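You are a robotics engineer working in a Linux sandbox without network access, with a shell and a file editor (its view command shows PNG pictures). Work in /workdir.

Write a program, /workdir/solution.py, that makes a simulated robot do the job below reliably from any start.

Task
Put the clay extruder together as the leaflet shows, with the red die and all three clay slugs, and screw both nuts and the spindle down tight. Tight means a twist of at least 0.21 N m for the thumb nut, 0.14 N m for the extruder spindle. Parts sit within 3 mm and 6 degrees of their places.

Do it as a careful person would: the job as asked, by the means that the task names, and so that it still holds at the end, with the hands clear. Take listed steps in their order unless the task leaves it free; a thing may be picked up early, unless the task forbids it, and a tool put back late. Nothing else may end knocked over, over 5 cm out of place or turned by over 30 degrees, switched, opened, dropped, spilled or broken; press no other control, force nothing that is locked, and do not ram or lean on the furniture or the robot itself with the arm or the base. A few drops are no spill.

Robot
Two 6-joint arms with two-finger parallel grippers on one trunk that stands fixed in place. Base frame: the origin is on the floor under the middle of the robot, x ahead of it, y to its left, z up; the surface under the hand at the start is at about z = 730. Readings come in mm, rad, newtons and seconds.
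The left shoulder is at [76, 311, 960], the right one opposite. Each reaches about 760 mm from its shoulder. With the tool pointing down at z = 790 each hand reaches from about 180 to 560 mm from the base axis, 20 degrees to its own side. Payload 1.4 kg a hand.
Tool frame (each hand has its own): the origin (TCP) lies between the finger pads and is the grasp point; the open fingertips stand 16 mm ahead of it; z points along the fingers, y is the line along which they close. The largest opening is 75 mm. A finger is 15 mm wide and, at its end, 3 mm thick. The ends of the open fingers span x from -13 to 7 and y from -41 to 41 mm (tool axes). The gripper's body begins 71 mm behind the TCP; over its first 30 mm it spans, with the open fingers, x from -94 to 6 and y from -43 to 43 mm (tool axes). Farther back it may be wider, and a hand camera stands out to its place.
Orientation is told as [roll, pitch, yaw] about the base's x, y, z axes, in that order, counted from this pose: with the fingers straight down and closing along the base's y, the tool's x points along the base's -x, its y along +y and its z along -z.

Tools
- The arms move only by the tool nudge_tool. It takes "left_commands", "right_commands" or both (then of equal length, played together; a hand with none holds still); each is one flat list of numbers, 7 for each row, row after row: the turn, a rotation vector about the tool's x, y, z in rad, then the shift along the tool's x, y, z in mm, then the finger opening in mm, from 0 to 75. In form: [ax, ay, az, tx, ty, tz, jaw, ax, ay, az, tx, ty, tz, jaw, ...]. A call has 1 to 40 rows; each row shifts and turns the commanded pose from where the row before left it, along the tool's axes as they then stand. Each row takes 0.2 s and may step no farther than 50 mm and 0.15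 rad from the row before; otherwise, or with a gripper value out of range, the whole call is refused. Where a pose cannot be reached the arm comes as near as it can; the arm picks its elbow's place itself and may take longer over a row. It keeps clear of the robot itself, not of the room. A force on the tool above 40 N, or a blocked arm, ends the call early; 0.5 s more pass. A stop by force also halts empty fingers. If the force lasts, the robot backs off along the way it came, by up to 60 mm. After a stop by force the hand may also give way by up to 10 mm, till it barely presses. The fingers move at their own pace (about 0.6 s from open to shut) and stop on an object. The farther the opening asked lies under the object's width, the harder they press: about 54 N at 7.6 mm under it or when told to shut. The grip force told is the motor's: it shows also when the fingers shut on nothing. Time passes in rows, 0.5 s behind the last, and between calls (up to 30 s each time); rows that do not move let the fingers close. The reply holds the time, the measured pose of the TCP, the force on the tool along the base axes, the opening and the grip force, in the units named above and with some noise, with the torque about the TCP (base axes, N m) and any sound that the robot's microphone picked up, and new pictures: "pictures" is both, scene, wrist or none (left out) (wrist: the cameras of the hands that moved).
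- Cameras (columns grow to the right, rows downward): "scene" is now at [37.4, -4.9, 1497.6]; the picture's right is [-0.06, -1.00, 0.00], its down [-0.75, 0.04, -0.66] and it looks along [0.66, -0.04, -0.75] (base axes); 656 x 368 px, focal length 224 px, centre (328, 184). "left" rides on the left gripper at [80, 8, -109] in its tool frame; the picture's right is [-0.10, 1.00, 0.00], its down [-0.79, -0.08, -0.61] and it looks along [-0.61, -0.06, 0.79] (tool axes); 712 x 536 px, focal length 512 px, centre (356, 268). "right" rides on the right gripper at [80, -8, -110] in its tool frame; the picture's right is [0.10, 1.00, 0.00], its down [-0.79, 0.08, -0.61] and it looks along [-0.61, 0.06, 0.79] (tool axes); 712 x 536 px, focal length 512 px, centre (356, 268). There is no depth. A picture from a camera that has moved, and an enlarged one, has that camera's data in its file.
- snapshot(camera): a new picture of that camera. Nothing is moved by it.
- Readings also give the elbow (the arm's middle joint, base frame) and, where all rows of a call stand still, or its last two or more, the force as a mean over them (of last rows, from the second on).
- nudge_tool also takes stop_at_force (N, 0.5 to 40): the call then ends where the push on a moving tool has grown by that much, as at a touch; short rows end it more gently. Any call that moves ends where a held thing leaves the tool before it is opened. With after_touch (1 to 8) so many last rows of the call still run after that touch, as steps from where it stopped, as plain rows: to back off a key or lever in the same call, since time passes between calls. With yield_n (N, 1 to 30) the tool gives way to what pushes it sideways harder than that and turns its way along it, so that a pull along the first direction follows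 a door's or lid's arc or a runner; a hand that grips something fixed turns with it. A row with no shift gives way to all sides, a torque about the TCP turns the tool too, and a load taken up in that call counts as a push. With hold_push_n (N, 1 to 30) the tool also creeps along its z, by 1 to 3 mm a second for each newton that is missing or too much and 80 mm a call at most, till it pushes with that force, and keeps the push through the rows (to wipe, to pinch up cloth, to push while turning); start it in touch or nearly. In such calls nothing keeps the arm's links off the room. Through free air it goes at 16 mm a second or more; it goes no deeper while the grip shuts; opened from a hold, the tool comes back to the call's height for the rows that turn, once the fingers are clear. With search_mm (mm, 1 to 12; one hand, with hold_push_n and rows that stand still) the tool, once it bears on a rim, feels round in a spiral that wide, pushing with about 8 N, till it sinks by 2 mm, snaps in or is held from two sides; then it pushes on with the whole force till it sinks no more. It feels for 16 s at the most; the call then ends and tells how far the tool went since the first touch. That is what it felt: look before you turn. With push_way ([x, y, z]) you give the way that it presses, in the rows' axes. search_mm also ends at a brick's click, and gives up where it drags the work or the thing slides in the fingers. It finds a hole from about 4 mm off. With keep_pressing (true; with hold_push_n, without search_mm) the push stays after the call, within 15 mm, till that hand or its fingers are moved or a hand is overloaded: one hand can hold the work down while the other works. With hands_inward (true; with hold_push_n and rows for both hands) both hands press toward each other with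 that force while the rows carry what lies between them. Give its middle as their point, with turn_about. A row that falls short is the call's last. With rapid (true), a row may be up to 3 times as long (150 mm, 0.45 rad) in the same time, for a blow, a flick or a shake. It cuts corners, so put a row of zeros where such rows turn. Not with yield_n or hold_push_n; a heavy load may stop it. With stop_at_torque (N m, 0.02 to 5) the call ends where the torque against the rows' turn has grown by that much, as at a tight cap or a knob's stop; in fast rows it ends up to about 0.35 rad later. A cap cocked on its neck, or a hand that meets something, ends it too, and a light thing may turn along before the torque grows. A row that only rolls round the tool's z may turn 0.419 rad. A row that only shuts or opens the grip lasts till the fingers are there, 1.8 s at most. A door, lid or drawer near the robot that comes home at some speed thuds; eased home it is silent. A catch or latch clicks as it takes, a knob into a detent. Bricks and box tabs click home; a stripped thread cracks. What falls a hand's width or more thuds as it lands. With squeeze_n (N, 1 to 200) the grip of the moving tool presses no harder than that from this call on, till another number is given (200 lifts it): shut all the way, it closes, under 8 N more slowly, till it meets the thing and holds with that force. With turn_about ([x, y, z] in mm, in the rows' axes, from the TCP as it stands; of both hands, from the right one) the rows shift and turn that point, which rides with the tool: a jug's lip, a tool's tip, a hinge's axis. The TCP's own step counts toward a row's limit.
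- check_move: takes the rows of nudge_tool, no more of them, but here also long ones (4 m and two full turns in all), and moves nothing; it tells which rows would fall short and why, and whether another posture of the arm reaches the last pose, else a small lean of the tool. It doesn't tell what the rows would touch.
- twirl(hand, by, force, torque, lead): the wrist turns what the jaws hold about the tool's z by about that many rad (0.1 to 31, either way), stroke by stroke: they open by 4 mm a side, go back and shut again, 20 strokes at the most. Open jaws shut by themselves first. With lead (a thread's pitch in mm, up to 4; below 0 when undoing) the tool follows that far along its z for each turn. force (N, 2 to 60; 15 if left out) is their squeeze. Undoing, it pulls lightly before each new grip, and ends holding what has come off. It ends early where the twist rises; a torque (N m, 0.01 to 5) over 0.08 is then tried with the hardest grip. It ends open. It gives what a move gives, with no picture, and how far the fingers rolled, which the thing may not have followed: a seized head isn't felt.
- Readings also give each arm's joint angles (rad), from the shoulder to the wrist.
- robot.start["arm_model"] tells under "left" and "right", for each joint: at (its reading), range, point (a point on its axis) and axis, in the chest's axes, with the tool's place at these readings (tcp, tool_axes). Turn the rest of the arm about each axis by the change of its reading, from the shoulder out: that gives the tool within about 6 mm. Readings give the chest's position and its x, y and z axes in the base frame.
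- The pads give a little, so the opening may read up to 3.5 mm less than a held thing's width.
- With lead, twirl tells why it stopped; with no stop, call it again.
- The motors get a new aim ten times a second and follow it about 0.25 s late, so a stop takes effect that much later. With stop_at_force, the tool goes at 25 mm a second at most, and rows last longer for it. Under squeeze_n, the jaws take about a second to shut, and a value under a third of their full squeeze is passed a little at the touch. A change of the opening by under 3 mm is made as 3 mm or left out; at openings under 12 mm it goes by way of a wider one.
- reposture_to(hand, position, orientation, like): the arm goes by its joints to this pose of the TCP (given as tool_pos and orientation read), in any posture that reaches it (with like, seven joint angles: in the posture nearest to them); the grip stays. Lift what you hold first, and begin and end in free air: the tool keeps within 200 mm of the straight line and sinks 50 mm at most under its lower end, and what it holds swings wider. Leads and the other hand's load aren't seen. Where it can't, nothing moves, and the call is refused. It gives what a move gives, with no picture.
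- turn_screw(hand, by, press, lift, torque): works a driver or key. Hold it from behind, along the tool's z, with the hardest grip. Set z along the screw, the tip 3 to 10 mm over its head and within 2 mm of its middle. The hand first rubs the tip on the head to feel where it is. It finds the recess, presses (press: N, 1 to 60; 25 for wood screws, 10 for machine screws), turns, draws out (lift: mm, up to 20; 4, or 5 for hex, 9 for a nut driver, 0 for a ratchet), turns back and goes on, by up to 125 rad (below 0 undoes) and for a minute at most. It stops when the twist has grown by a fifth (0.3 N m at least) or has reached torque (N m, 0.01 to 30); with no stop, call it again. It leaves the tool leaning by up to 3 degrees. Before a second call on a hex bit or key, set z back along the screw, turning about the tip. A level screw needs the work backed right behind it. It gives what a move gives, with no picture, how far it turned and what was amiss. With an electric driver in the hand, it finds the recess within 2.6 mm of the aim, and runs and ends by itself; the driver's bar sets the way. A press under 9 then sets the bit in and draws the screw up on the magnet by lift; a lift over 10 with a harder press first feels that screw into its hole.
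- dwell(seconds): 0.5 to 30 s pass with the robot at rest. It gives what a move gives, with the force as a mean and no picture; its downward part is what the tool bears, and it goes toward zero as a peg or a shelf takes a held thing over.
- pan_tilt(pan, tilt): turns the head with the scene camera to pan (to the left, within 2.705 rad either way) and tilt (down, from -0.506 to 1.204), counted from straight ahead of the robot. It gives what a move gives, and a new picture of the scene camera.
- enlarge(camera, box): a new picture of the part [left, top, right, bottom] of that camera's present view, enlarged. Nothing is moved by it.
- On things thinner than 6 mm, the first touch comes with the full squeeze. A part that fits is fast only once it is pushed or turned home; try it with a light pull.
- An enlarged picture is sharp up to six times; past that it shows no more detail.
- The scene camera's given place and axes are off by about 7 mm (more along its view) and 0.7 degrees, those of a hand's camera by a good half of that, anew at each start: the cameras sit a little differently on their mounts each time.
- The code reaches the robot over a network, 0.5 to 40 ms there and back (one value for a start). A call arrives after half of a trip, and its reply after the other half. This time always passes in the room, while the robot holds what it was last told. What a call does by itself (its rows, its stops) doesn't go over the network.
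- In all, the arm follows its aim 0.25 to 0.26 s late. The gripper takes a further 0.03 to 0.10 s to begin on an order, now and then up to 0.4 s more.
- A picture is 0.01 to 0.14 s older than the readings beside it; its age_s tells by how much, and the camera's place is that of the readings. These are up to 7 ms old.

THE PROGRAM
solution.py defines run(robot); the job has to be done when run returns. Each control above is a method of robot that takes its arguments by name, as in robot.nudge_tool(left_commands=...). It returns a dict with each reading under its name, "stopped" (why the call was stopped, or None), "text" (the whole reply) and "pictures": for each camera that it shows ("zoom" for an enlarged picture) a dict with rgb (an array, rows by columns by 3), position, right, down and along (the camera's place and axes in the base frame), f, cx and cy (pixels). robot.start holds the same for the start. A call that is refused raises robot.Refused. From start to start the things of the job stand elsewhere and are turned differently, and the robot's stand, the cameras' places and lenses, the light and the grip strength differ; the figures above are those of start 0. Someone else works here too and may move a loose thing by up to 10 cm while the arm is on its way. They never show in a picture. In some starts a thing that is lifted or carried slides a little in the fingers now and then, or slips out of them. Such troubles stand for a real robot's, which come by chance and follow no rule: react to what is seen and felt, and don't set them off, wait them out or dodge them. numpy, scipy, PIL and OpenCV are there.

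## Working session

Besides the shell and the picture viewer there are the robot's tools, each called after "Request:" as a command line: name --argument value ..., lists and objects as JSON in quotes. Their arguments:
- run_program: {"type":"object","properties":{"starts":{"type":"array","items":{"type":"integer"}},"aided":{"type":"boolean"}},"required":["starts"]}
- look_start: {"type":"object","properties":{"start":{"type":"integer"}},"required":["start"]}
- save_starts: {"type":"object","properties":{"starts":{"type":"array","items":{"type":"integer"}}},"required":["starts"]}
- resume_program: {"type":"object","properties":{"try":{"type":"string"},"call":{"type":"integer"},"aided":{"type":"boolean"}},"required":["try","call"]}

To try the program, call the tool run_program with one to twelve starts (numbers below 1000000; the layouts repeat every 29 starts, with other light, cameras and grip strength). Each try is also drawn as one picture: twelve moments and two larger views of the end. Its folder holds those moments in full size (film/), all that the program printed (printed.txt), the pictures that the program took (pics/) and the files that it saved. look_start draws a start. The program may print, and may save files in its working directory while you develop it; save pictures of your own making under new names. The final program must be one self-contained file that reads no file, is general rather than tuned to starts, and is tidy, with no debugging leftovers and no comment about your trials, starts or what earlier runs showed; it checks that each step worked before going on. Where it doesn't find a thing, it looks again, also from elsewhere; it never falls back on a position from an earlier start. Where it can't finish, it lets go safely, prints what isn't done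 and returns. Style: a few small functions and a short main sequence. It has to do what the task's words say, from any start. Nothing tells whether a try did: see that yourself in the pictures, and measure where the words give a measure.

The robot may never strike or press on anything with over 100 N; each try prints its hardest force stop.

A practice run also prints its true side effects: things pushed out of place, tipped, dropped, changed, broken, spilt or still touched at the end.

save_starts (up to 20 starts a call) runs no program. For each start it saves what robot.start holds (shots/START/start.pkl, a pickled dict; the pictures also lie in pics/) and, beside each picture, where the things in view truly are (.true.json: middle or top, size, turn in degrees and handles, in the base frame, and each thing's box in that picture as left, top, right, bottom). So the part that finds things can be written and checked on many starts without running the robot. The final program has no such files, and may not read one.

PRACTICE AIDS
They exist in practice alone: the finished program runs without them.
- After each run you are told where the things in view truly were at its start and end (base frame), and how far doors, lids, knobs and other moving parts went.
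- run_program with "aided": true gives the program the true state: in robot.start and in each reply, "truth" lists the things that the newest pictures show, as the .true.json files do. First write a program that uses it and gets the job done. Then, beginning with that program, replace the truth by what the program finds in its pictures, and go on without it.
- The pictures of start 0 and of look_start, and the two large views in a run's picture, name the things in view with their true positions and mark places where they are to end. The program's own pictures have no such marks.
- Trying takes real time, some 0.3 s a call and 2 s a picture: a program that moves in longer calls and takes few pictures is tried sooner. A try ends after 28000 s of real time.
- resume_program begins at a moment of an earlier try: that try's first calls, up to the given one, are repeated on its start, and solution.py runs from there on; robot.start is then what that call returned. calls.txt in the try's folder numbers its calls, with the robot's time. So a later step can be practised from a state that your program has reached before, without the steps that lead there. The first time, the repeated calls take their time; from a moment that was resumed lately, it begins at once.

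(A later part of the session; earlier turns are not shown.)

```bash
cd /workdir && cat src/survey.py src/plan.py
```

```text
from calib import *


# ---------------------------------------------------------------- finding things

Look = collections.namedtuple("Look", "count solid colour leeway tilts")  # one solid's colour against the table's; degrees
ANY_TILT = (0, 15, 30, 48, 68, 90, 115, 145, 180)
LOOKS = {
    "board": Look(1, 0, (-0.22, 0.3, 0.06), (0.2, 0.1, 0.05), (0,)),
    "stand": Look(1, 0, (-0.75, -1.0, 0.19), (0.4, 0.4, 0.15), (0,)),
    "leaflet": Look(1, 1, (-0.9, -0.8, 0.1), (0.4, 0.4, 0.15), (0,)),
    "holder": Look(1, 0, (-0.35, 0.55, 0.1), (0.4, 0.12, 0.05), (0,)),
    "green die": Look(1, 0, (-0.65, -0.56, 0.95), (0.5, 0.5, 0.3), (0, 25)),
    "yellow die": Look(1, 0, (-0.27, 1.7, 0.9), (0.5, 0.5, 0.3), (0, 25)),
    "spindle": Look(1, 2, (-0.67, 1.3, -0.6), (0.5, 0.5, 0.3), (0, 70, 78, 86, 94)),
    "die": Look(1, 0, (-0.67, 1.4, -0.67), (0.5, 0.5, 0.3), ANY_TILT[:6]),
    "yoke": Look(1, 0, (-0.75, -0.9, 0.19), (0.4, 0.45, 0.15), (0, 25, 90, 165)),
    "barrel": Look(1, 1, (-0.6, 0.05, 0.02), (0.4, 0.2, 0.05), (0, 15, 82, 90, 98, 180)),
    "piston": Look(1, 0, (0.1, -0.2, -0.01), (0.25, 0.08, 0.04), ANY_TILT),
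    "slug": Look(3, 0, (-0.6, -0.02, -0.03), (0.25, 0.1, 0.04), ANY_TILT[:6]),
    "nut": Look(2, 1, (-1.0, -0.3, -0.07), (0.45, 0.1, 0.05), ANY_TILT),
}
ROUND = ("holder", "green die", "yellow die", "die", "barrel", "piston", "slug", "nut")
SUPPORTS = ("table", "board", "wall")
BEVELS, LIKELY, SURE = 0.25, 0.16, 0.25
CELL = 4.0
GRID = np.stack(np.meshgrid(np.arange(200, 900, CELL), np.arange(-600, 600, CELL), [TABLE_Z + 28], indexing="ij"), -1)[:, :, 0]


def resting_axes(kind):
    """The ways in which a thing of this kind may lie."""
    return [turn(Z, yaw) @ turn(X, tilt_ * DEG) for tilt_ in LOOKS[kind].tilts
            for yaw in np.linspace(0, 2 * np.pi, int(24 * np.sin(tilt_ * DEG)) + 1 if kind in ROUND else 60, endpoint=False)]


@functools.cache
def painted(kind):
    """Some points within the solid that has the kind's colour."""
    corners = SHAPES[kind].solids[LOOKS[kind].solid].edges()[:, 0]
    points = np.random.default_rng(0).dirichlet(np.full(len(corners), 3 / len(corners)), 30) @ corners
    return points - points.mean(0) + corners.mean(0)


@functools.cache
def girth(kind):
    """How much outline a thing of this kind usually shows."""
    return outline(Thing(kind, np.eye(4), resting=False), np.array([-400, 200, 800]), BEVELS)[2].sum()


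def oddness(thing):
    """Things mostly stand upright, except the spindle."""
    return 0.0 if thing.kind == "spindle" else 0.03 * tilt(thing.pose)


def missing(world, kind):
    return LOOKS[kind].count - sum(t.kind == kind for t in world.things + [arm.load for arm in world.arms if arm.load])


def mounted(world):
    """The stand and the parts that sit on it."""
    return [world.one("stand")] + [t for t in world.things if not t.resting]


def ground(world, points):
    """The height of the table, the board or the stand's foot under each point."""
    insides = (0.3 - t.distance(points * [1, 1, 0] + (t.pose[2, 3] + PLATE / 2) * Z) / 1.5 for t in world.things if t.kind in ("board", "stand"))
    return TABLE_Z + PLATE * sum(np.clip(inside, 0, 1) for inside in insides)


def rested(world, thing, eye, tipping):
    """The thing, slid along the line of sight, and tipped by steps of so many degrees, till it lies on the ground."""
    ray, around = (thing.middle - eye) / (thing.middle - eye)[2], np.linspace(0, 2 * np.pi, 16, endpoint=False)
    tips = np.r_[np.zeros((1, 6)), np.c_[np.zeros((16, 3)), np.cos(around), np.sin(around), np.zeros(16)]] * DEG
    for share in (0, 1, 1, 1, 0.6, 0.6, 0.3, 0.3, 0.15, 0.15, 0.07, 0.03):
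        poses = motion(tips[:17 if tipping else 1] * share * tipping, thing.middle) @ thing.pose
        points = apply(poses, thing.shape.points)
        rise = ((TABLE_Z if thing.kind == "board" else ground(world, points)) - points[..., 2]).max(1)
        thing = thing.at(shifted(poses[rise.argmin()], 0.6 * rise.min() * ray))
    return thing


def best_matches(view, things, likeness=None, count=5):
    """Slides each of the things across the picture. Gives those that match it best, and the best upright one."""
    kind, radius, rng = things[0].kind, things[0].shape.radius, np.random.default_rng(0)
    scale = view.f / norm(things[0].middle - view.eye)
    blur = min((2.5, 4, 6, 10), key=lambda b: abs(b - 0.07 * radius * scale))
    steps = np.arange(-14, 15) * blur / scale
    shifts = np.array([s for s in itertools.product(steps, steps, [0]) if np.hypot(*s[:2]) < radius]) @ view.pose[:3, :3].T
    offsets, found = view.project(things[0].middle + shifts)[:, None] - view.project(things[0].middle), []
    for thing in things:
        points, tangents, weights = outline(thing.in_the_air(), view.eye, BEVELS)
        i = rng.choice(len(points), 120, p=weights / weights.sum())
        i = i[~thing.hides(points[i], view.eye)]
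        support = edge_support(view, view.project(points[i]) + offsets, edge_normals(view, points[i], tangents[i]), blur)
        merit = (support - 0.25).sum(1) / 120 * weights.sum() / girth(kind) - oddness(thing)
        if likeness:
            merit += 0.3 * likeness(kind, view.project(apply(thing.pose, painted(kind))) + offsets).mean(1)
        found.append((merit.max(), thing.at(shifted(thing.pose, shifts[merit.argmax()]))))
    things = [thing for _, thing in sorted(found, key=lambda f: -f[0])]
    return things[:count] + [t for t in things if tilt(t.pose) < DEG and t not in things[:count]][:1]


def close_fit(world, view, part):
    """How well a close picture shows a part near where the head saw it, and the pose that it shows."""
    others, found = world.all_but(part), []
    ray = unit(part.middle - world.head.sight().eye)
    turned = [part.at(shifted(axes, part.middle - apply(axes, part.shape.middle))) for axes in resting_axes(part.kind) if part.kind in ROUND]
    for guess in [part] + (best_matches(view, turned, count=8) if turned else []):
        spread = spread_of([2.5, 2.5, 4], 0, swing(Z, ray)) + spread_of(0, {"yoke": 3, "spindle": [2, 2, 20]}.get(part.kind, 6), guess.pose[:3, :3])
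        for share in (1, 0.5):
            result = fit([view], [guess.in_the_air()], share * spread, others, edges_of=functools.partial(visible_edges, bevels=BEVELS), guessing=share == 1)
            guess = guess.at(result.move @ guess.pose)
        shown = visible_edges(view, [guess.in_the_air()], others, BEVELS)[2].sum() / girth(part.kind)
        found.append(((result.score - 0.3) * shown - oddness(guess), result.score, guess.pose))
    log('  close', part.kind, [(round(a, 2), round(b, 2), round(tilt(T) / DEG)) for a, b, T in found])
    return max(found, key=lambda f: f[0])[1:]


class Search:
    """Looks for things in one picture."""

    def __init__(self, world, view):
        self.world, self.view, self.pixels = world, view, view.project(GRID)
        self.bare = view.frames(GRID)
        self.cover(view.blockers + world.things)
        self.away = np.maximum(sum(t.distance(GRID) for t in world.things if t.kind == "board"), np.zeros(self.bare.shape))
        table = lookup(view.colours, self.pixels) - np.multiply.outer(ground(world, GRID) > TABLE_Z, LOOKS["board"].colour)
        self.colours = view.colours - np.median(table[self.bare & (self.away < 80)], axis=0).astype(np.float32)

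    def cover(self, things):
        self.bare[self.bare] = unhidden(GRID[self.bare], self.view.eye, [t for t in things if t.kind not in SUPPORTS], depth=-2)

    def likeness(self, kind, pixels):
        return np.exp(-0.25 * norm((lookup(self.colours, pixels) - LOOKS[kind].colour) / LOOKS[kind].leeway) ** 2)

    def seeds(self, kind):
        """Places that have the kind's colour and edges around, best first."""
        size = np.sqrt(np.prod(painted(kind)[:, :2].std(0))) / CELL
        edges = lookup(norm(self.view.edge_map(4)), self.pixels)
        like = self.likeness(kind, self.pixels) * (1 - self.likeness("board", self.pixels)) * self.bare
        merit = cv2.GaussianBlur(like, (0, 0), size) - 0.4 * cv2.GaussianBlur(like, (0, 0), 3 * size)
        merit *= cv2.GaussianBlur(edges * self.bare, (0, 0), 1.5 * size) / (1 + (self.away / 150) ** 2)
        for _ in range(LOOKS[kind].count + 5):
            seed = GRID[np.unravel_index(np.argmax(merit * self.bare), merit.shape)]
            merit[norm(GRID - seed) < 3 * size * CELL] = 0
            yield seed

    def guesses(self, kind, seed):
        """The poses near a seed whose outlines and colour match best."""
        ray, things = (seed - self.view.eye) / (seed - self.view.eye)[2], []
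        for axes in resting_axes(kind):
            inner = apply(axes, painted(kind))
            height = TABLE_Z + PLATE / 2 - apply(axes, SHAPES[kind].points)[:, 2].min() + inner[:, 2].mean()
            things.append(Thing(kind, shifted(axes, seed + ray * (height - seed[2]) - inner.mean(0))))
        return best_matches(self.view, things, self.likeness)

    def evidence(self, thing):
        """How much the edges and the colour in the picture speak for a thing."""
        view, others, inner = self.view, self.world.all_but(thing), apply(thing.pose, painted(thing.kind))
        points, tangents, weights = visible_edges(view, [thing.in_the_air()], others, BEVELS)
        if not len(points):
            return 0.0
        pixels, normals = view.project(points)[None], edge_normals(view, points, tangents)
        contrast = abs(self.likeness(thing.kind, pixels + 2 * normals) - self.likeness(thing.kind, pixels - 2 * normals))
        support = np.maximum(edge_support(view, pixels, normals, 1.5), contrast)[0]
        seen = view.frames(inner) & unhidden(inner, view.eye, [t for t in others if t.kind not in SUPPORTS] + view.blockers)
        colour = self.likeness(thing.kind, view.project(inner)[None])[0] @ seen / (seen.sum() + 3)
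        return (support - 0.3) @ weights / girth(thing.kind) * min(colour / 0.6, 1)

    def polished(self, thing, tipping, leaning):
        """The thing, laid onto the picture and onto the ground."""
        others, size = self.world.all_but(thing), thing.shape.radius / 30
        for share in (1, 0.3):
            thing = rested(self.world, thing, self.view.eye, tipping)
            spread = spread_of([2 + size, 2 + size, 0.01], [leaning, leaning, 4]) * share
            found = fit([self.view], [thing.in_the_air()], spread, others, edges_of=functools.partial(visible_edges, bevels=BEVELS), guessing=share * size > 1.5)
            thing = thing.at(found.move @ thing.pose)
        return thing

    def best_of(self, guesses):
        """The evidence for the best pose near these guesses, and the thing at that pose. Steady poses are preferred."""
        tries = [(self.polished(t, 0, 0.01), 0.0) for t in guesses if len(LOOKS[t.kind].tilts) == 1]
        if not tries:
            tries = [(self.polished(t, 8, 1), 0.0) for t in guesses] + [(self.polished(t, 0, 5), 0.1) for t in guesses[:3]]
        scores = [self.evidence(thing) - oddness(thing) - doubt for thing, doubt in tries]
        return max(scores), tries[np.argmax(scores)][0]

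    def follow(self, group):
        """Shifts a rigid group of things onto the picture. Tells whether it is still there, as far as that shows."""
        thing, others = group[0], self.world.all_but(*group)
        shown = visible_edges(self.view, [thing.in_the_air()], self.world.all_but(thing), BEVELS)[2].sum() / girth(thing.kind)
        if shown < 0.35:
            return True
        found = fit([self.view], [t.in_the_air() for t in group], spread_of([2, 2, 0.01], [0.01, 0.01, 1]), others,
                    edges_of=functools.partial(visible_edges, bevels=BEVELS), guessing=False)
        for t in group:
            t.pose = found.move @ t.pose
        log('  follow', thing.kind, round(shown, 2), round(self.evidence(thing), 2), gap(pose(thing.middle), found.move @ pose(thing.middle))[:2])
        return self.evidence(thing) > LIKELY * min(shown, 1)

    def board_guess(self):
        """The pose at which the board covers the most of its colour."""
        woody, yaws = self.likeness("board", self.pixels), np.arange(0, 180, 3) * DEG
        offsets = np.mgrid[-90:91, -90:91, 1:2][..., 0].transpose(1, 2, 0) * CELL
        shapes = [np.float32(Thing("board", turn(Z, yaw)).distance(offsets) < 0) for yaw in yaws]
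        covers = np.array([cv2.filter2D(woody, -1, shape / shape.sum(), borderType=cv2.BORDER_CONSTANT) for shape in shapes])
        k, i, j = np.unravel_index(covers.argmax(), covers.shape)
        return Thing("board", turn(Z, yaws[k], GRID[i, j] - SHAPES["board"].middle))

    def find(self, kind):
        """Adds the missing things of a kind to the world."""
        def add(thing):
            if missing(self.world, kind) and all(t.distance(thing.middle) > 3 for t in self.world.things if t.kind not in SUPPORTS):
                self.world.things.append(thing)
                self.cover([thing])

        unsure = []
        for seed in self.seeds(kind):
            if not missing(self.world, kind):
                break
            score, thing = self.best_of([self.board_guess()] if kind == "board" else self.guesses(kind, seed))
            log('  seed', kind, seed, round(score, 2), thing.middle, round(tilt(thing.pose) / DEG))
            if score > SURE:
                add(thing)
            elif score > LIKELY and all(t.kind != kind or t.distance(thing.middle) > 10 for t in self.world.mirages):
                unsure.append((score, thing))
        for _, thing in sorted(unsure, key=lambda f: -f[0]):
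            add(thing)


def follow_stand(world, view):
    """Keeps track of the stand and what it carries."""
    group, before = mounted(world), world.things
    if Search(world, view).follow(group):
        return
    world.things = world.all_but(*group)
    Search(world, view).find("stand")
    found, world.things = [t.pose for t in world.things if t.kind == "stand"], before
    if not found:
        raise Trouble("the stand isn't to be seen")
    move = twin("stand", found[0], group[0].pose) @ inv(group[0].pose)
    for thing in group:
        thing.pose = move @ thing.pose


def twin(kind, goal, like):
    """The goal, turned about its axis as far as a thing of this kind doesn't mind, to be nearest the given pose."""
    T = inv(goal) @ like
    return goal @ turn(Z, np.pi * (T[0, 0] < 0) if kind in ("yoke", "stand") else np.arctan2(T[1, 0] - T[0, 1], T[0, 0] + T[1, 1]))


def update(world, known=()):
    """Brings the world up to date with what the head sees. Gives the cells that it saw bare."""
    view = world.head.mosaic(np.array(list(itertools.product((220, 800), (-580, 580), (TABLE_Z, TABLE_Z + 70)))))
    world.things = [t for t in world.things if t.kind != "clutter"]
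    search = Search(world, view)
    world.things = [t for t in world.things if t in known or t.kind not in LOOKS or t.kind == "stand" or not t.resting or search.follow([t])]
    if missing(world, "board"):
        Search(world, view).find("board")
    if not missing(world, "stand"):
        follow_stand(world, view)
    search = Search(world, view)
    for kind in LOOKS:
        search.find(kind)
    return search.bare


def survey(world, kinds=(), looks=0):
    """Looks at everything with the arms out of the way, and then for things of these kinds that are missing."""
    for arm in world.arms:
        arm.park()
    bare = update(world)
    if missing(world, "board") or missing(world, "stand"):
        raise Trouble("the board with the stand isn't to be seen")
    seek(world, kinds, bare, looks)


def seek(world, kinds, bare, looks):
    """Looks for missing things with the hands' cameras, first where the head can't see."""
    def visible(choice):
        sight = choice[0].sight(choice[1])
        seen = spots[sight.frames(spots, 40) & (unit(sight.eye - spots)[:, 2] > 0.5)]
        return unhidden(seen, sight.eye, sight.blockers + tall, depth=-8).sum()

    chance = np.exp(-(np.maximum(world.one("board").distance(GRID), 0) / 100) ** 2) * (world.one("stand").distance(GRID) > 0)
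    for _ in range(looks):
        if not any(missing(world, kind) for kind in kinds):
            break
        chance *= np.where(cv2.erode(np.uint8(bare), np.ones((9, 9))), 0.05, 1)
        spots = world.rng.choice(GRID.reshape(-1, 3), 200, p=chance.ravel() / chance.sum())
        tall = [t for t in world.things if t.kind not in SUPPORTS]
        choices = [(arm, q) for arm in world.arms for spot in spots[:8] for q in viewpoints(arm, spot, 300, 450, 45, 100, steepest=-0.6)[:4]]
        if choices:
            arm, q = max(choices, key=visible)
            arm.set_jaw(OPEN)
            arm.travel(q, margin=40)
            search = Search(world, arm.view())
            for kind in kinds:
                search.find(kind)
            bare = search.bare
            arm.park()


def prepare(world):
    """Finds the things and learns the errors of arms and cameras."""
    world.things = [t for t in world.things if t.kind == "table"] + [Thing("clutter", pose((720, 0, TABLE_Z)))]
    world.call("pan_tilt", pan=0, tilt=0.95)
    survey(world)
    world.things.append(Thing("wall", pose((500, world.one("board").middle[1] - 740, 0))))
    calibration = Calibration(world)
    calibration.add(world.head.view(world.one("stand").points, 100))
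    for arm in world.arms:
        calibrate(calibration, arm)
        arm.park()
    world.things = [t for t in world.things if t.kind not in LOOKS or t in calibration.anchors]
    survey(world, LOOKS, looks=3)
from survey import *


# ---------------------------------------------------------------- choosing grips

Grip = collections.namedtuple("Grip", "width lowest squeeze")  # lowest: the fingertips' height over the part's foot
GRIPS = {"die": Grip(46, 5.5, 30), "barrel": Grip(55, 58, 40), "slug": Grip(38, 10, 6), "piston": Grip(22, 11, 30),
         "yoke": Grip(30, 2.5, 40), "nut": Grip(29, 4, 30), "spindle": Grip(45, 84, 200)}
PAD = pose((0, 0, 9))  # the middle of the fingertips' pads
PITCHES = np.r_[-90:-40:10, -40:-20:5, -20:40:10, 40:60:5, 60:101:10] * DEG
BACKS = ((0, 4), (12, 7), (30, 10), (55, 12), (85, 12), (120, 12))  # mm back from a grip, and the gap wanted there
LOOK_FROM = 55  # mm back from a grip
Way = collections.namedtuple("Way", "merit grip back")
Choice = collections.namedtuple("Choice", "merit arm part way")


def grip_poses(kind, pitch, yaw, shallower=0.0):
    """Tool poses in a part's axes: the fingers close across its axis, and lean against it by the pitch."""
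    height = GRIPS[kind].lowest + shallower + 6.5 * (abs(np.cos(pitch)) + abs(np.sin(pitch)))
    return turn(Z, yaw, np.multiply.outer(height, Z)) @ turn(Y, -pitch) @ pose(axes=DOWN) @ inv(PAD)


def spins(kind):
    """The turns about its axis that a part doesn't mind."""
    return np.arange(0, 360, 180 if kind == "yoke" else 10) * DEG


def grip_table(kind, makeshift):
    """The grips of a part; those of one row differ only by a spin. Makeshift ones will only do to move it about."""
    rows = [(pitch, 0.0, shallower) for shallower in (0, 2.5) for pitch in PITCHES]
    if makeshift and kind == "yoke":
        rows += [(pitch, yaw * DEG, 13.0) for pitch in PITCHES[::2] for yaw in range(15, 180, 15)]  # by the bush
    pitch, yaw, shallower = np.array(rows).T[..., None]
    return grip_poses(kind, pitch, yaw + spins(kind), shallower)


def backed(tool, distance):
    return tool @ pose((0, 0, -distance))


def ways_out(arm, tools, opening, least, ignore=(), limit=0.2):
    """For each tool pose: how easily (0 to 1) the open hand backs out of it, and how far it must go to be clear."""
    merit, back, live = np.ones(len(tools)), np.zeros(len(tools)), np.arange(len(tools))
    for distance, wanted in BACKS:
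        q = arm.joints(backed(tools[live], distance))
        merit[live] = np.minimum(merit[live], joint_room(q) / 0.2)
        live, q = live[merit[live] > limit], q[merit[live] > limit]
        if not len(live):
            break
        gaps = arm.clearance(q, opening, ignore=ignore, enough=18.0)
        merit[live], back[live] = np.minimum(merit[live], gaps / wanted), distance
        live = live[(merit[live] > limit) & ((gaps < 18) | (distance < least))]
    merit[live] = 0
    return np.where(merit > limit, merit, 0), back


def best_ways(arm, kind, place, grips, opening, least, ignore=(), hover=0.0):
    """For each row of grips, the best one for a part at this place."""
    tools = (place @ grips).reshape(-1, 4, 4)
    merit, back = ways_out(arm, tools, opening, least, ignore)
    if hover:
        good = np.flatnonzero(merit)
        above, further = ways_out(arm, shifted(tools[good], hover * Z), GRIPS[kind].width, least, ignore)
        merit[good], back[good] = np.minimum(merit[good], above), np.maximum(back[good], further)
    ease = 0.1 * np.minimum(joint_room(arm.joints(tools)), 0.8) - 0.03 * abs(arm.joints(tools)[:, 5])
    merit, back = (merit + (merit > 0) * ease).reshape(grips.shape[:2]), back.reshape(grips.shape[:2])
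    return [Way(merit[row, i], grips[row, i], back[row, i]) for row, i in enumerate(merit.argmax(1))]


def choose(world, part, goal, hover, makeshift=False):
    """The best arm and way to take a part, so that it can be put at the goal with the same grip."""
    def judged(choice):
        arm, way = choice.arm, choice.way
        sight = Sight(arm.lens, arm.camera_at(arm.joints(backed(part.pose @ way.grip, LOOK_FROM))), [])
        shown = visible_edges(sight, [part], world.all_but(part))[2].sum() / visible_edges(sight, [part], [])[2].sum()
        return choice._replace(merit=choice.merit * min(shown / 0.7, 1))

    grips, width, choices = grip_table(part.kind, makeshift), GRIPS[part.kind].width, []
    for arm in world.arms:
        puts = best_ways(arm, part.kind, goal, grips, width + 4, 30, [part, arm.other], hover)
        rows = [row for row, put in enumerate(puts) if put.merit]
        takes = best_ways(arm, part.kind, part.pose, grips[rows], width + 14, LOOK_FROM, [arm.other]) if rows else []
        choices += [Choice(0.7 * min(take.merit, puts[row].merit) + 0.15 * (take.merit + puts[row].merit) - 0.1 * (row >= len(PITCHES)), arm, part, take)
                    for row, take in zip(rows, takes) if take.merit]
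    return best(map(judged, sorted(choices, key=lambda c: -c.merit)[:12]))


def best(choices):
    return max(choices, key=lambda choice: choice.merit, default=Choice(0.0, None, None, None))


def free_rests(world, kind, ignore=(), count=1000):
    """Poses, drawn at random, at which a part would lie on the board well clear of other things."""
    rng, board, shape = world.rng, world.one("board"), SHAPES[kind]
    axes = turn(Z, rng.uniform(0, 2 * np.pi, count)) @ turn(X, 78 * DEG * (kind == "spindle"))
    spots = apply(board.pose, rng.uniform([-300, -90, PLATE], [300, 90, PLATE], (count, 3)))
    rests = pose(spots) @ axes @ pose(-shape.middle)
    points = apply(rests, shape.points[::5])
    rests[:, 2, 3] += spots[:, 2] - points[..., 2].min(1)
    on_board = (abs(apply(inv(board.pose), points.reshape(-1, 3))[:, :2]).reshape(count, -1, 2) < [320, 100]).all((1, 2))
    gaps = clearance([(shape, rests)], [t for t in world.all_but(*ignore) if t.kind not in SUPPORTS], count)
    order = np.argsort(norm(spots[:, :2] - [400, 0]) / 8 - gaps + rng.normal(0, 10, count))
    return rests[order[(on_board & (gaps > 20))[order]]]


def choose_relay(world, part, goal, hover):
    """A place to put a part down, from which it is easier to take to the goal, and the choice that gets it there."""
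    home, found = part.pose, (0.0, None, None)
    for rest in free_rests(world, part.kind, [part])[:40]:
        first = choose(world, part, rest, 15, makeshift=True)
        if first.merit > found[0]:
            part.pose = rest
            merit = min(first.merit, choose(world, part, goal, hover).merit + 0.1)
            part.pose = home
            found = max(found, (merit, first, rest), key=lambda f: f[0])
        if found[0] > 0.8:
            break
    return found
```

```bash
cd /workdir && cat src/screw.py dev/common.py dev/offline.py tools/lg.sh tools/build.py
```

```text
from job import *


# ---------------------------------------------------------------- screwing a part down

Thread = collections.namedtuple("Thread", "lead length torque")  # mm a turn, mm from first bite to tight, N m to stop at
THREADS = {"nut": Thread(1.25, 7.5, 0.4), "spindle": Thread(2.0, 12.5, 0.3)}
STROKE_GAP = 13  # how much wider than the knob the fingers open between strokes


class Arc:
    """The hand's way round a knob, with the arm's errors along it."""

    def __init__(self, arm, part, pitch, yaws, entry):
        self.arm, self.part, self.pitch, self.yaws, self.entry = arm, part, pitch, yaws, entry
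        self.errors = np.zeros((3, 6))

    def tools(self, index=slice(None), drop=0.0):
        place, share = shifted(self.part.pose, -drop * Z), np.linspace(0, 2, len(self.yaws))
        errors = np.column_stack([np.interp(share, range(3), column) for column in self.errors.T])
        return (motion(errors, place[:3, 3]) @ place @ grip_poses(self.part.kind, self.pitch, self.yaws))[index]

    @property
    def here(self):
        return np.argmin(norm(gap(self.tools(), self.arm.tool)[:, 3:]))

    def sweep(self, end, drop=0.0, stride=2, **options):
        index = np.linspace(self.here, end, abs(end - self.here) // stride + 2).round().astype(int)[1:]
        return self.arm.drive(self.arm.joints(self.tools(index, drop)), touching=True, **options)

    def error_here(self):
        """Looks at the arm's error at this posture, and at how far down the part has come."""
        world, part = self.arm.world, self.part
        view = self.arm.view(np.r_[part.points, near_points(mounted(world), part.pose[:3, 3], 90)])
        anchor(world, view, part, part.middle)
        found = fit([view], [part], spread_of([0.7, 0.7, 1.5], [1, 1, 20 * (part.kind == "spindle")]), world.all_but(part))
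        if found.score < 0.35:
            raise Trouble(f"the {part.kind} isn't on its thread")
        log('  knob', round(found.score, 2), gap(part.pose, found.move @ part.pose) / [1, 1, 1, DEG, DEG, DEG], round(part.pose[2, 3] - world.one('stand').pose[2, 3], 1), true_off(world, part.kind, part.pose))
        part.pose = shifted(part.pose, 0.5 * (apply(found.move, part.middle) - part.middle)[2] * Z)
        return gap(part.pose, self.arm.camera_at(self.arm.q) @ inv(view.pose) @ part.pose)


def longest_arc(world, part):
    """The arm, pitch and range of headings (clockwise) that give the longest stroke."""
    opening, best = GRIPS[part.kind].width + STROKE_GAP, (0, None)
    for arm, pitch in itertools.product(world.arms, np.arange(20, 81, 10) * DEG):
        yaws = heading(part.middle - shoulder(arm.side)) - heading(part.pose[:3, 0]) + np.arange(128, -129, -4) * DEG
        tools, free = part.pose @ grip_poses(part.kind, pitch, yaws), np.ones(len(yaws), bool)
        for drop in (0, THREADS[part.kind].length):
            q = arm.joints(shifted(tools, -drop * Z))
            free &= joint_room(q) > 0.1
            free[free] = arm.clearance(q[free], opening, ignore=[part, arm.other], enough=10) > 2
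        run = max(np.split(np.flatnonzero(free), np.flatnonzero(np.diff(np.flatnonzero(free)) > 1) + 1), key=len)
        if len(run) - pitch * 3 > max(best[0], 8):
            merit, back = ways_out(arm, tools[run], opening, 30, [arm.other])
            if merit.any():
                best = len(run) - pitch * 3, Arc(arm, part, pitch, yaws[run], (merit.argmax(), back[merit.argmax()]))
    if not best[1]:
        raise Trouble(f"no hand can turn the {part.kind}")
    return best[1]


def screw_down(world, part, step):
    """Turns a part that sits on its thread, stroke by stroke, until it is tight."""
    arc, thread = longest_arc(world, part), THREADS[part.kind]
    arm, last, opening, (entry, back) = arc.arm, len(arc.yaws) - 1, GRIPS[part.kind].width + STROKE_GAP, arc.entry
    log('ARC', arm.name, arc.pitch / DEG, last * 4, arc.entry)
    arm.other.park()
    arm.set_jaw(opening)
    arm.travel(arm.joints(backed(arc.tools(entry), back)))
    arc.errors[:] = arc.error_here()
    arm.glide(arc.tools(entry), 6)
    for station in (2, 1):
        arc.sweep(station * last // 2)
        arc.errors[station] = arc.error_here()
    stops = 0
    for stroke in range(int(1.5 * thread.length / thread.lead * 90 / last) + 6):
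        arc.sweep(0)
        change = arc.error_here() - arc.errors[0]
        arc.errors += change * (0.5 if stroke else np.eye(3, 1))
        log('  errors', arc.errors[:, :3].ravel())
        arm.glide(arc.tools(0))
        arm.set_jaw(0, squeeze_n=200 if stops else 22)
        whole = arc.sweep(last, drop=1.5, stride=1 if stops else 2, stop_at_torque=thread.torque if stops else 0.2)
        turned = arc.yaws[0] - arc.yaws[arc.here]
        arm.set_jaw(opening)
        part.pose = shifted(part.pose, -thread.lead * turned / (2 * np.pi) * Z)
        log('  STROKE', stroke, whole, turned / DEG)
        stops = 0 if whole else stops + 1
        if stops > 2 and turned < 15 * DEG:
            break
    arc.sweep(entry)
    arm.glide(backed(arm.tool, back), 6)
    part.pose = twin(part.kind, world.one("stand").pose @ pose((step.x, 0, step.z - thread.length)), part.pose)
    score, seen = sight_part(arm, part)
    if stops < 3 or score < 0.4 or offset(part.kind, part.pose, seen)[1] > 1.5:
        part.pose = shifted(part.pose, (seen - part.pose)[2, 3] * Z)
        raise Trouble(f"the {part.kind} doesn't come tight")
from main import *
import pickle, time, traceback, sys, os, json
np.set_printoptions(suppress=True, precision=2, linewidth=200)
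LOGF = open('log.txt', 'w') if __name__ != 'common' else None
VIEWF = open('views.pkl', 'wb') if LOGF else None
def log(*a):
    print(*a, file=LOGF, flush=True)
def short(t): return t['name'].split()[-1]
class Proxy:
    def __init__(s, robot):
        s._r = robot; s.start = robot.start; s.Refused = robot.Refused; s.n = 0; s.truth = robot.start.get('truth'); s.known = {}
    def __getattr__(s, name):
        def f(**k):
            t = time.time(); r = getattr(s._r, name)(**k); s.n += 1
            if r.get('truth'): s.truth = r['truth']
            h = 'left' if 'left_commands' in k or k.get('hand') == 'left' or k.get('camera') == 'left' else 'right'
            o = {a: (len(b) // 7 if 'commands' in a else b) for a, b in k.items()}
            extra = ' | '.join(l for l in r['text'].split('\n') if not l.startswith(('clock','left_','right_','chest','head pan','truth')) and 'joints allow' not in l)[:400]
            if name in ('snapshot', 'enlarge'): log(f"#{s.n} {name} {k['camera']} [{time.time()-t:.1f}s]")
            else: log(f"#{s.n} {name} {o} t={r.get('clock')} {r.get(h+'_tool_pos')} F{r.get(h+'_wrist_force')} M{r.get(h+'_wrist_torque')} o={r.get(h+'_opening')} g={r.get(h+'_finger_force')} {r.get('stopped')} {extra} [{time.time()-t:.1f}s]")
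            return r
        return f
def state_of(w):
    lens = lambda o: dict(o.lens, rgb=o.lens['rgb'].shape)
    return dict(n=w.robot.n, arms=[(a.errors, a.mount, a.jaw, a.load and (a.load.kind, a.load.pose), a.aim) for a in w.arms], head=w.head.errors,
                things=[(t.kind, t.pose, t.resting) for t in w.things], lens=[lens(o) for o in (w.head, *w.arms)], truth=w.robot.truth,
                readings={a: b for a, b in w.readings.items() if a not in ('pictures', 'text', 'truth', 'arm_model')})
def world_of(robot, st):
    first = robot.start; robot.n = st['n']
    pics = {k: dict(l, rgb=np.zeros(l['rgb'], np.uint8)) for k, l in zip(('scene', 'left', 'right'), st['lens'])}
    robot.start = dict(st['readings'], pictures=pics)
    w = World(robot); robot.start = first; w.head.errors = st['head']
    for a, (e, m, j, l, aim) in zip(w.arms, st['arms']): a.errors, a.mount, a.jaw, a.load, a.aim = e, m, j, l and Thing(*l, resting=False), aim
    w.things = [Thing(k, T, resting=r) for k, T, r in st['things']]
    return w
def checkpoint(w, tag):
    if LOGF: pickle.dump(state_of(w), open(f'state_{w.robot.n}.pkl', 'wb')); log('CHECKPOINT', tag, w.robot.n, round(time.process_time()))
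def restore(robot, run, n): return world_of(robot, pickle.load(open(f'/workdir/runs/{run}/state_{n}.pkl', 'rb')))
if LOGF:
    _init = View.__init__
    def _record(s, picture, owner, stance, blockers):
        _init(s, picture, owner, stance, blockers)
        png = cv2.imencode('.png', np.clip(picture['rgb'], 0, 255).astype(np.uint8), [cv2.IMWRITE_PNG_COMPRESSION, 1])[1]
        pickle.dump(dict(state_of(owner.world), picture=dict(picture, rgb=png), owner=getattr(owner, 'name', 'head'), by=sys._getframe(2).f_code.co_name), VIEWF); VIEWF.flush()
    View.__init__ = _record
def truth_things(truth):
    out = []
    for t in truth:
        k = short(t)
        if k not in SHAPES or k == 'leaflet': continue
        T = turn(Z, t['yaw'] * DEG, t['centre']) @ pose((0, 0, -t['size'][2] / 2))
        th = Thing(k, T); th.tilt = t['tilt']; out.append(th)
        if k == 'board': out.append(Thing('holder', T @ pose((287, -37, 12))))
    return out
def show(T): return f"{T[:3,3]} z{T[:3,2]/DEG} yaw {heading(T[:3,0])/DEG:.1f}"
def true_of(w, kind, near):
    c = [t for t in w.robot.truth or [] if t['name'].endswith(kind.split()[-1])]
    if c:
        t = min(c, key=lambda t: norm(np.subtract(t['centre'], near))); return t['centre'], t['yaw'], t['tilt']
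def versus(w, t):
    r = true_of(w, t.kind, t.middle)
    return f"{t.kind} {t.middle.round(1)} tilt {tilt(t.pose) / DEG:.0f}" + (f" TRUE d{(t.middle - r[0]).round(1)} tilt {r[2]}" if r else '')
def true_off(w, kind, seat):
    """the true place of the part's foot against the seat, by way of the true stand"""
    st = true_of(w, 'stand', seat[:3, 3])
    if not st: return ''
    mine = w.one('stand'); T = twin('stand', turn(Z, st[1] * DEG, st[0]) @ pose((0, 0, -92)), mine.pose) @ inv(mine.pose) @ seat
    r = true_of(w, kind, apply(T, SHAPES[kind].middle))
    return r and f"TRUE {(r[0] - apply(T, SHAPES[kind].middle)).round(1)} yaw {r[1]} tilt {r[2]} stand {st}"
def report(w):
    st = true_of(w, 'stand', np.zeros(3))
    if not st: return ''
    T = inv(turn(Z, st[1] * DEG, st[0]) @ pose((0, 0, -92)))
    return ' '.join(f"{short(t)}{apply(T, t['centre']).round().astype(int).tolist()}/{t['tilt']}" for t in w.robot.truth if short(t) in GRIPS and norm(apply(T, t['centre'])[:2]) < 70)
job = run
def run(robot):
    p = Proxy(robot)
    try: (main if 'main' in globals() else job)(p)
    except Exception: print(traceback.format_exc()[-900:])
import sys,json,pickle,time,builtins;sys.path[:0]=['/workdir/src','/workdir/dev','/workdir/tools']
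builtins.log=print
import common
from common import *
builtins.versus=versus;builtins.true_of=true_of;builtins.checkpoint=lambda *a:None;builtins.show=show;builtins.true_off=true_off
from dv import draw,tile
class Still:
    start=None;truth=None
def records(run):
    f=open(f'/workdir/runs/{run}/views.pkl','rb')
    while True:
        try: yield pickle.load(f)
        except (EOFError,pickle.UnpicklingError): return
def opened(r):
    w=world_of(Still(),r);w.robot.truth=r['truth']
    if 'picture' not in r: return w
    pic=dict(r['picture'],rgb=cv2.imdecode(r['picture']['rgb'],1));o=w.head if r['owner']=='head' else w.arms[r['owner']=='right']
    return w,View(pic,o,told_pose(pic) if o is w.head else o.q,w.robot_parts())
def at(run,n): return opened(next(r for r in records(run) if r['n']>=n))
def state(run,n): return opened(pickle.load(open(f'/workdir/runs/{run}/state_{n}.pkl','rb')))
def quiet(): builtins.log=lambda *a:None
#!/bin/bash
# compact view of a run's log: lg.sh run [first line]
tail -n +${2:-1} /workdir/runs/$1/log.txt | grep -v -E "^#[0-9]+ (snapshot|enlarge)" | sed -E "s/nudge_tool \{'(l|r)[a-z]+_commands': /\1/; s/ None  ?\[.*//; s/, /,/g" | cut -c1-${3:-200}
import sys,re
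"""build.py main.py [final]: concatenates the modules into solution.py"""
import os
order=['geom','kin','vision','arm','calib','survey','plan','job','screw','main']
out=[]
names=[f'/workdir/src/{n}.py' for n in order if os.path.exists(f'/workdir/src/{n}.py')]+sys.argv[1:]
for n in names:
    s=re.sub(r'^from \w+ import \*\n','',open(n).read(),flags=re.M).strip('\n')
    out.append(s)
open('/workdir/solution.py','w').write('\n\n\n'.join(out)+'\n')
compile(open('/workdir/solution.py').read(),'solution.py','exec');print('built',sum(o.count('\n')+3 for o in out),'lines')
```

```bash
cd /workdir && cat src/vision.py src/calib.py && python tools/build.py dev/common.py
```

```text
from geom import *


# ---------------------------------------------------------------- fitting shapes to pictures

OPPONENTS = np.array([[1 / 3, 1.6, -1], [1 / 3, 0, 2], [1 / 3, -1.6, -1]], np.float32)  # RGB to light, red-blue, green-purple
Fit = collections.namedtuple("Fit", "move score firmness")


class Sight:
    """A camera with the lens of a picture, at a pose, with the robot's parts that may stand in its view."""

    def __init__(self, picture, T, blockers):
        self.f, self.centre = picture["f"], np.array([picture["cx"], picture["cy"]]) - 0.5
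        self.size, self.pose, self.blockers = np.array(picture["rgb"].shape[1::-1]), T, blockers

    @property
    def eye(self):
        return self.pose[:3, 3]

    def project(self, points):
        q = apply(inv(self.pose), points)
        return self.f * q[..., :2] / np.maximum(q[..., 2:], 1) + self.centre

    def frames(self, points, border=3):
        pixels = self.project(points)
        return ((pixels >= border) & (pixels < self.size - border)).all(-1)

    def box(self, points, margin):
        """The part of the picture that holds the points, with a margin in mm."""
        pixels, margin = self.project(points), margin * self.f / norm(points.mean(0) - self.eye)
        low = np.clip(pixels.min(0) - margin, 0, self.size - 40)
        return [int(v) for v in (*low, *np.clip(pixels.max(0) + margin, low + 40, self.size))]

    def move(self, by):
        self.pose, self.blockers = by @ self.pose, [t.at(by @ t.pose) for t in self.blockers]


class View(Sight):
    """A picture, with the head or arm that took it and how that stood."""

    def __init__(self, picture, owner, stance, blockers):
        super().__init__(picture, owner.camera_at(stance, owner.errors), blockers)
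        self.owner, self.stance, self.edge_maps = owner, stance, {}
        self.smooth = cv2.GaussianBlur(picture["rgb"].astype(np.float32) + 14, (0, 0), 0.8)
        self.colours = np.log(self.smooth) @ OPPONENTS

    def edge_map(self, blur):
        """Each pixel's edge strength (0 to 1), as a vector at twice the angle of the edge's normal."""
        if blur not in self.edge_maps:
            image = cv2.GaussianBlur(self.colours, (0, 0), 0.5 * blur)
            gx, gy = (cv2.Sobel(image, cv2.CV_32F, *d) * (0.09 * blur) for d in ((1, 0), (0, 1)))
            xx, xy, yy = ((a * b) @ np.ones(3, np.float32) for a, b in ((gx, gx), (gx, gy), (gy, gy)))
            field = np.dstack([xx - yy, 2 * xy]) / (xx + yy + 0.001)[..., None]
            self.edge_maps[blur] = cv2.GaussianBlur(field, (0, 0), 0.6 * blur)
        return self.edge_maps[blur]


def told_pose(picture):
    return pose(picture["position"], rot(rotvec(np.c_[picture["right"], picture["down"], picture["along"]])))


def exposed_like(image, sample):
    """The image, made as bright as a smaller picture of the same things."""
    return image * np.median((sample + 1.0) / (cv2.resize(image, sample.shape[1::-1], interpolation=cv2.INTER_AREA) + 1.0)).astype(np.float32)


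def lookup(image, pixels, border=cv2.BORDER_CONSTANT):
    return cv2.remap(image, pixels.astype(np.float32), None, cv2.INTER_LINEAR, borderMode=border)


def unhidden(points, eye, things, depth=0.15):
    seen = np.ones(len(points), bool)
    for thing in things:
        seen[seen] = ~thing.hides(points[seen], eye, depth)
    return seen


def outline(thing, eye, bevels=0.0):
    """The edges of a thing that face the eye: points, directions and weights. Blunt creases get the weight bevels."""
    shape, T = thing.shape, thing.pose
    sight = apply(inv(T), eye) - shape.points
    front1, front2 = (sight * shape.face1).sum(1) > 0, (sight * shape.face2).sum(1) > 0
    weights = shape.lengths * np.where(front1 != front2, 1.0, front1 * np.select([shape.bend > 70 * DEG, shape.bend > 40 * DEG], [0.4, bevels]))
    if thing.resting:
        weights = weights * np.where(shape.points[:, 2] < shape.shaded, 0.1, 1.0)
    i = np.flatnonzero(weights)
    return apply(T, shape.points[i]), shape.tangents[i] @ T[:3, :3].T, weights[i]


def visible_edges(view, things, others, bevels=0.0):
    points, tangents, weights = (np.concatenate(v) for v in zip(*(outline(t, view.eye, bevels) for t in things)))
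    seen = view.frames(points)
    seen[seen] = unhidden(points[seen], view.eye, things)
    seen[seen] = unhidden(points[seen], view.eye, others)
    seen[seen] = unhidden(points[seen], view.eye, view.blockers, depth=-0.1)
    return points[seen], tangents[seen], weights[seen]


def edge_normals(view, points, tangents):
    along = unit(view.project(points + 0.5 * tangents) - view.project(points))
    return np.stack([-along[..., 1], along[..., 0]], -1)


def edge_support(view, pixels, normals, blur):
    """For stacks of edge points: how strong an edge of the right direction the picture has at each."""
    doubled = np.stack([normals[..., 0] ** 2 - normals[..., 1] ** 2, 2 * normals[..., 0] * normals[..., 1]], -1)
    return (lookup(view.edge_map(blur), pixels) * doubled).sum(-1)


def nearest_edges(view, points, normals, reach):
    """How far along its normal each point's best edge lies (pixels), and how clear that edge is (0 to 1)."""
    steps = np.arange(-reach - 1, reach + 1.01, 0.5)
    across = view.project(points)[:, None] + steps[:, None] * normals[:, None]
    along = normals[:, None, ::-1] * [1.5, -1.5]
    profile = sum(lookup(view.smooth, across + k * along, cv2.BORDER_REPLICATE) for k in (-1, 0, 1)) / 3
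    rise = profile[:, 2:] - profile[:, :-2]
    contrast, slope = norm(rise / profile[:, 1:-1] @ OPPONENTS), norm(rise @ OPPONENTS)
    before, here, after = slope[:, :-2], slope[:, 1:-1], slope[:, 2:]
    merit = ((here >= before) & (here >= after)) * np.sqrt(contrast[:, 1:-1]) * np.exp(-(steps[2:-2] / reach) ** 2)
    best = np.arange(len(points)), merit.argmax(1)
    fine = 0.25 * (before - after)[best] / np.minimum((before - 2 * here + after)[best], -1e-6)
    return steps[2:-2][best[1]] + np.clip(fine, -0.25, 0.25), np.minimum(contrast[:, 1:-1][best] / 0.05, 1) * (merit[best] > 0)


def rough_guesses(edges, spread, pivot, count=3):
    """A random search for the motions (in units of the spread) that best lay the edges on the pictures."""
    rng, samples, sways = np.random.default_rng(0), [], []
    for view, (points, tangents, weights) in edges:
        i = rng.choice(len(points), 160, p=weights / weights.sum())
        normals = edge_normals(view, points[i], tangents[i])
        samples.append((view, points[i], normals, np.sqrt(weights.sum())))
        sways.append(edge_slopes(view, points[i], normals, pivot) @ spread)
    sways = np.concatenate(sways)
    stiffness = sways.T @ sways / len(sways)
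    guesses = rng.normal(size=(4000, 6)) * 1.2
    for blur in [b for b in (10, 6, 6, 4, 4, 2.5, 2.5) if b < 3 + np.sqrt(np.trace(stiffness))]:
        moves = motion(guesses @ spread.T, pivot)
        merit = sum(share * edge_support(view, view.project(apply(moves, points)), normals, blur).mean(1)
                    for view, points, normals, share in samples) / sum(s[3] for s in samples)
        ranked = guesses[np.argsort(0.004 * (guesses ** 2).sum(1) - merit)[:400]]
        best = []
        while len(ranked) and len(best) < 25:
            best.append(ranked[0])
            ranked = ranked[(((ranked - ranked[0]) @ stiffness) * (ranked - ranked[0])).sum(1) > (0.4 * blur) ** 2]
        scatter = np.linalg.cholesky(np.linalg.inv(stiffness / (0.3 * blur) ** 2 + 4 * np.eye(6)))
        guesses = np.r_[best, np.repeat(best, 40, axis=0) + rng.normal(size=(40 * len(best), 6)) @ scatter.T]
    return best[:count]


def edge_slopes(view, points, normals, pivot):
    """Pixels that each edge point moves along its normal, for each mm and rad of a motion."""
    q = apply(inv(view.pose), points)
    slope = np.c_[normals, -(normals * q[:, :2]).sum(1) / q[:, 2]] * view.f / q[:, 2:] @ view.pose[:3, :3].T
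    return np.c_[slope, np.cross(points - pivot, slope)]


def polish(edges, spread, pivot, guess, reaches):
    """Robust least squares on the edges near a guess: the better guess, the share of edges that fit, their firmness."""
    for reach in reaches:
        move, rows = motion(spread @ guess, pivot), []
        for view, (points, tangents, weights) in edges:
            points = apply(move, points)
            normals = edge_normals(view, points, tangents @ move[:3, :3].T)
            noise = np.hypot(0.45, 0.2 * view.f / norm(points - view.eye))
            offsets, clear = nearest_edges(view, points, normals, np.ceil(reach * noise.mean()))
            rows.append((edge_slopes(view, points, normals, pivot) / noise[:, None], offsets / noise, clear, weights))
        plain, offsets, clear, weights = (np.concatenate(v) for v in zip(*rows))
        slopes, step = plain @ spread, np.zeros(6)
        for _ in range(4):
            trust = weights / 10 * clear / (1 + ((offsets - slopes @ step) / (0.4 * reach)) ** 2) ** 2
            step = np.linalg.solve(slopes.T @ (slopes * trust[:, None]) + np.eye(6), slopes.T @ (trust * offsets) - guess)
        guess = guess + step
    score = np.average(clear * np.exp(-0.25 * (offsets - slopes @ step) ** 2), weights=weights)
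    return guess, score, plain.T @ (plain * trust[:, None])


def fit(views, things, spread, others=(), pivot=None, edges_of=visible_edges, guessing=True):
    """Finds the motion that lays the things' edges on the pictures. The spread's six columns are likely motions."""
    pivot = things[0].middle if pivot is None else pivot

    def edges_at(guess):
        move = motion(spread @ guess, pivot)
        found = [(v, edges_of(v, [t.at(move @ t.pose) for t in things], others)) for v in views]
        return [(v, (apply(inv(move), p), d @ move[:3, :3], w)) for v, (p, d, w) in found if w.sum() > 15]

    edges = edges_at(np.zeros(6))
    if not edges:
        return Fit(np.eye(4), 0.0, np.zeros((6, 6)))
    tries = [polish(edges, spread, pivot, guess, (6, 4)) for guess in [np.zeros(6)] + (rough_guesses(edges, spread, pivot) if guessing else [])]
    guess = max(tries, key=lambda t: t[1] - 0.004 * t[0] @ t[0])[0]
    guess, score, firmness = polish(edges_at(guess) or edges, spread, pivot, guess, (5, 4, 3, 3))
    return Fit(motion(spread @ guess, pivot), score, firmness)


def spread_of(shift, turn, axes=np.eye(3)):
    """A spread from mm along and degrees about the given axes."""
    return np.kron(np.eye(2), axes) * np.r_[np.broadcast_to(shift, 3), np.broadcast_to(turn, 3) * DEG]
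from arm import *


# ---------------------------------------------------------------- learning the errors of arms and cameras

FINGER_OUTLINE = np.array([[7.34, 23.08, -50.59], [7.11, 7.39, -12.63], [6.65, 2.74, 15.46], [5.77, 0.16, 15.19],
                           [-6.65, -0.26, 12.93], [-40.87, 1.49, -27.26]])
PLAY = spread_of(0.7, 0.15)  # what no model of the errors tells


def fit_mount(arm, views):
    """Finds where the camera sits on the hand, from the outline of the wide open fingers in its pictures."""
    corners = np.array([(FINGER_OUTLINE + [0, OPEN / 2, 0]) * [1, side, 1] for side in (-1, 1)])
    sides = np.diff(corners, axis=1)[:, :, None].repeat(10, axis=2)
    points = (corners[:, :-1, None] + sides * np.linspace(0.12, 0.88, 10)[:, None]).reshape(-1, 3)
    sides = sides.reshape(-1, 3)
    for view in views:
        view.pose = arm.mount
    found = fit(views, [Thing("robot", np.eye(4), PALM)], spread_of([3, 2, 5], 0.5, arm.mount[:3, :3]), pivot=arm.mount[:3, 3],
                edges_of=lambda view, hand, _: (apply(hand[0].pose, points), unit(sides), norm(sides) / 5))
    if found.score < 0.4:
        raise Trouble(f"the {arm.name} camera doesn't see its fingers")
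    arm.mount = inv(found.move) @ arm.mount


class Calibration:
    """One least-squares problem for the errors of head and arms and for the poses of the stand and the board."""

    def __init__(self, world):
        self.world, self.sightings = world, []
        self.anchors = {thing: (thing.at(thing.pose), spread_of([8, 8, slack], [slack / 2, slack / 2, 2]))
                        for thing, slack in ((world.one("stand"), 1.0), (world.one("board"), 0.1))}
        sizes = {owner: len(owner.errors) for owner in (world.head, *world.arms)} | dict.fromkeys(self.anchors, 6)
        self.slots = {key: slice(end - size, end) for (key, size), end in zip(sizes.items(), np.cumsum(list(sizes.values())))}
        self.x = np.concatenate([np.zeros(6) if key in self.anchors else key.errors for key in sizes])
        self.doubt = np.eye(len(self.x))

    def anchor_pose(self, thing, x):
        first, spread = self.anchors[thing]
        return motion(x[..., self.slots[thing]] @ spread.T, first.middle) @ first.pose

    def seen_as(self, owner, stance, thing, x):
        """The middle of an anchor in a camera's axes, for (a stack of) values of the unknowns."""
        return inv(owner.camera_at(stance, x[..., self.slots[owner]])) @ self.anchor_pose(thing, x) @ pose(thing.shape.middle)

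    def likely_motions(self, owner, stance, thing):
        """How far off an anchor may appear in a picture."""
        camera = owner.camera_at(stance, owner.errors)
        moves = gap(thing.pose @ pose(thing.shape.middle), camera @ self.seen_as(owner, stance, thing, self.x + self.doubt))
        return np.linalg.cholesky(moves.T @ moves + 2 * PLAY ** 2)

    def add(self, view):
        """Learns from a picture. Tells whether it showed the stand."""
        for thing in self.anchors:
            view.pose = view.owner.camera_at(view.stance, view.owner.errors)
            found = fit([view], [thing], self.likely_motions(view.owner, view.stance, thing), self.world.all_but(thing))
            log('  cal', thing.kind, round(found.score, 2), gap(pose(thing.middle), found.move @ pose(thing.middle)) / [1, 1, 1, DEG, DEG, DEG])
            if found.score < 0.45:
                return thing.kind != "stand"
            firmness = found.firmness @ inv(np.eye(6) + PLAY ** 2 @ found.firmness) + 1e-6 * np.eye(6)
            measured = found.move @ thing.pose @ pose(thing.shape.middle)
            self.sightings.append((view.owner, view.stance, thing, view.pose, measured, np.linalg.cholesky(firmness)))
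            self.solve()
        return True

    def misses(self, x):
        return np.stack([gap(measured, camera @ self.seen_as(owner, stance, thing, x)) @ weight
                         for owner, stance, thing, camera, measured, weight in self.sightings], -2)

    def solve(self):
        count = len(self.x)
        for round_ in range(4):
            misses = self.misses(self.x + 1e-4 * np.eye(count + 1, count, -1))
            misses *= (1 + (round_ > 0) * norm(misses[0]) ** 2 / 20)[:, None] ** -0.5
            slopes = (misses[1:] - misses[0]).reshape(count, -1) * 1e4
            covariance = inv(slopes @ slopes.T + np.eye(count))
            self.x = self.x - covariance @ (slopes @ misses[0].ravel() + self.x)
        self.doubt = np.linalg.cholesky(covariance).T
        for key, slot in self.slots.items():
            if key in self.anchors:
                key.pose = self.anchor_pose(key, self.x)
            else:
                key.errors = self.x[slot]


def viewpoints(arm, target, near, far, margin, count=1500, steepest=-0.1):
    """Joint angles, drawn at random, at which the hand is clear of things and its camera has the target in view."""
    rng = arm.world.rng
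    toward = heading(target - shoulder(arm.side))
    axes = (turn(Z, toward + rng.normal(0, 0.8, count)) @ turn(Y, -rng.uniform(steepest, steepest + 1.5, count))
            @ turn(X, rng.normal(0, 0.15, count)) @ pose(axes=DOWN))
    sight = unit(np.c_[rng.uniform(-0.15, 0.15, count), rng.uniform(-0.25, 0.05, count), np.ones(count)])
    in_tool = apply(arm.mount, sight * rng.uniform(near, far, (count, 1)))
    q = arm.joints(pose(target) @ axes @ pose(-in_tool))
    q = q[joint_room(q) > 0.12]
    return q[arm.clearance(q, OPEN, enough=margin) >= margin]


def calibrate(calibration, arm, pictures=7):
    """Takes pictures of the stand from the postures that the arm is least sure of."""
    stand = arm.world.one("stand")
    choices, views, good = list(viewpoints(arm, stand.middle, 270, 430, 45, 400))[:80], [], 0
    while choices and len(views) < 2 * pictures and good < pictures:
        worth = [np.log(np.diag(calibration.likely_motions(arm, q, stand))).sum() - norm((q - arm.q) * TRAVEL) / 250 for q in choices]
        arm.travel(choices.pop(np.argmax(worth)), margin=40)
        views.append(arm.view())
        if len(views) == 2:
            fit_mount(arm, views)
            good += calibration.add(views[0])
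        if len(views) >= 2:
            good += calibration.add(views[-1])
    if good < pictures - 2:
        raise Trouble(f"the {arm.name} camera doesn't find the stand")
built 1873 lines
```

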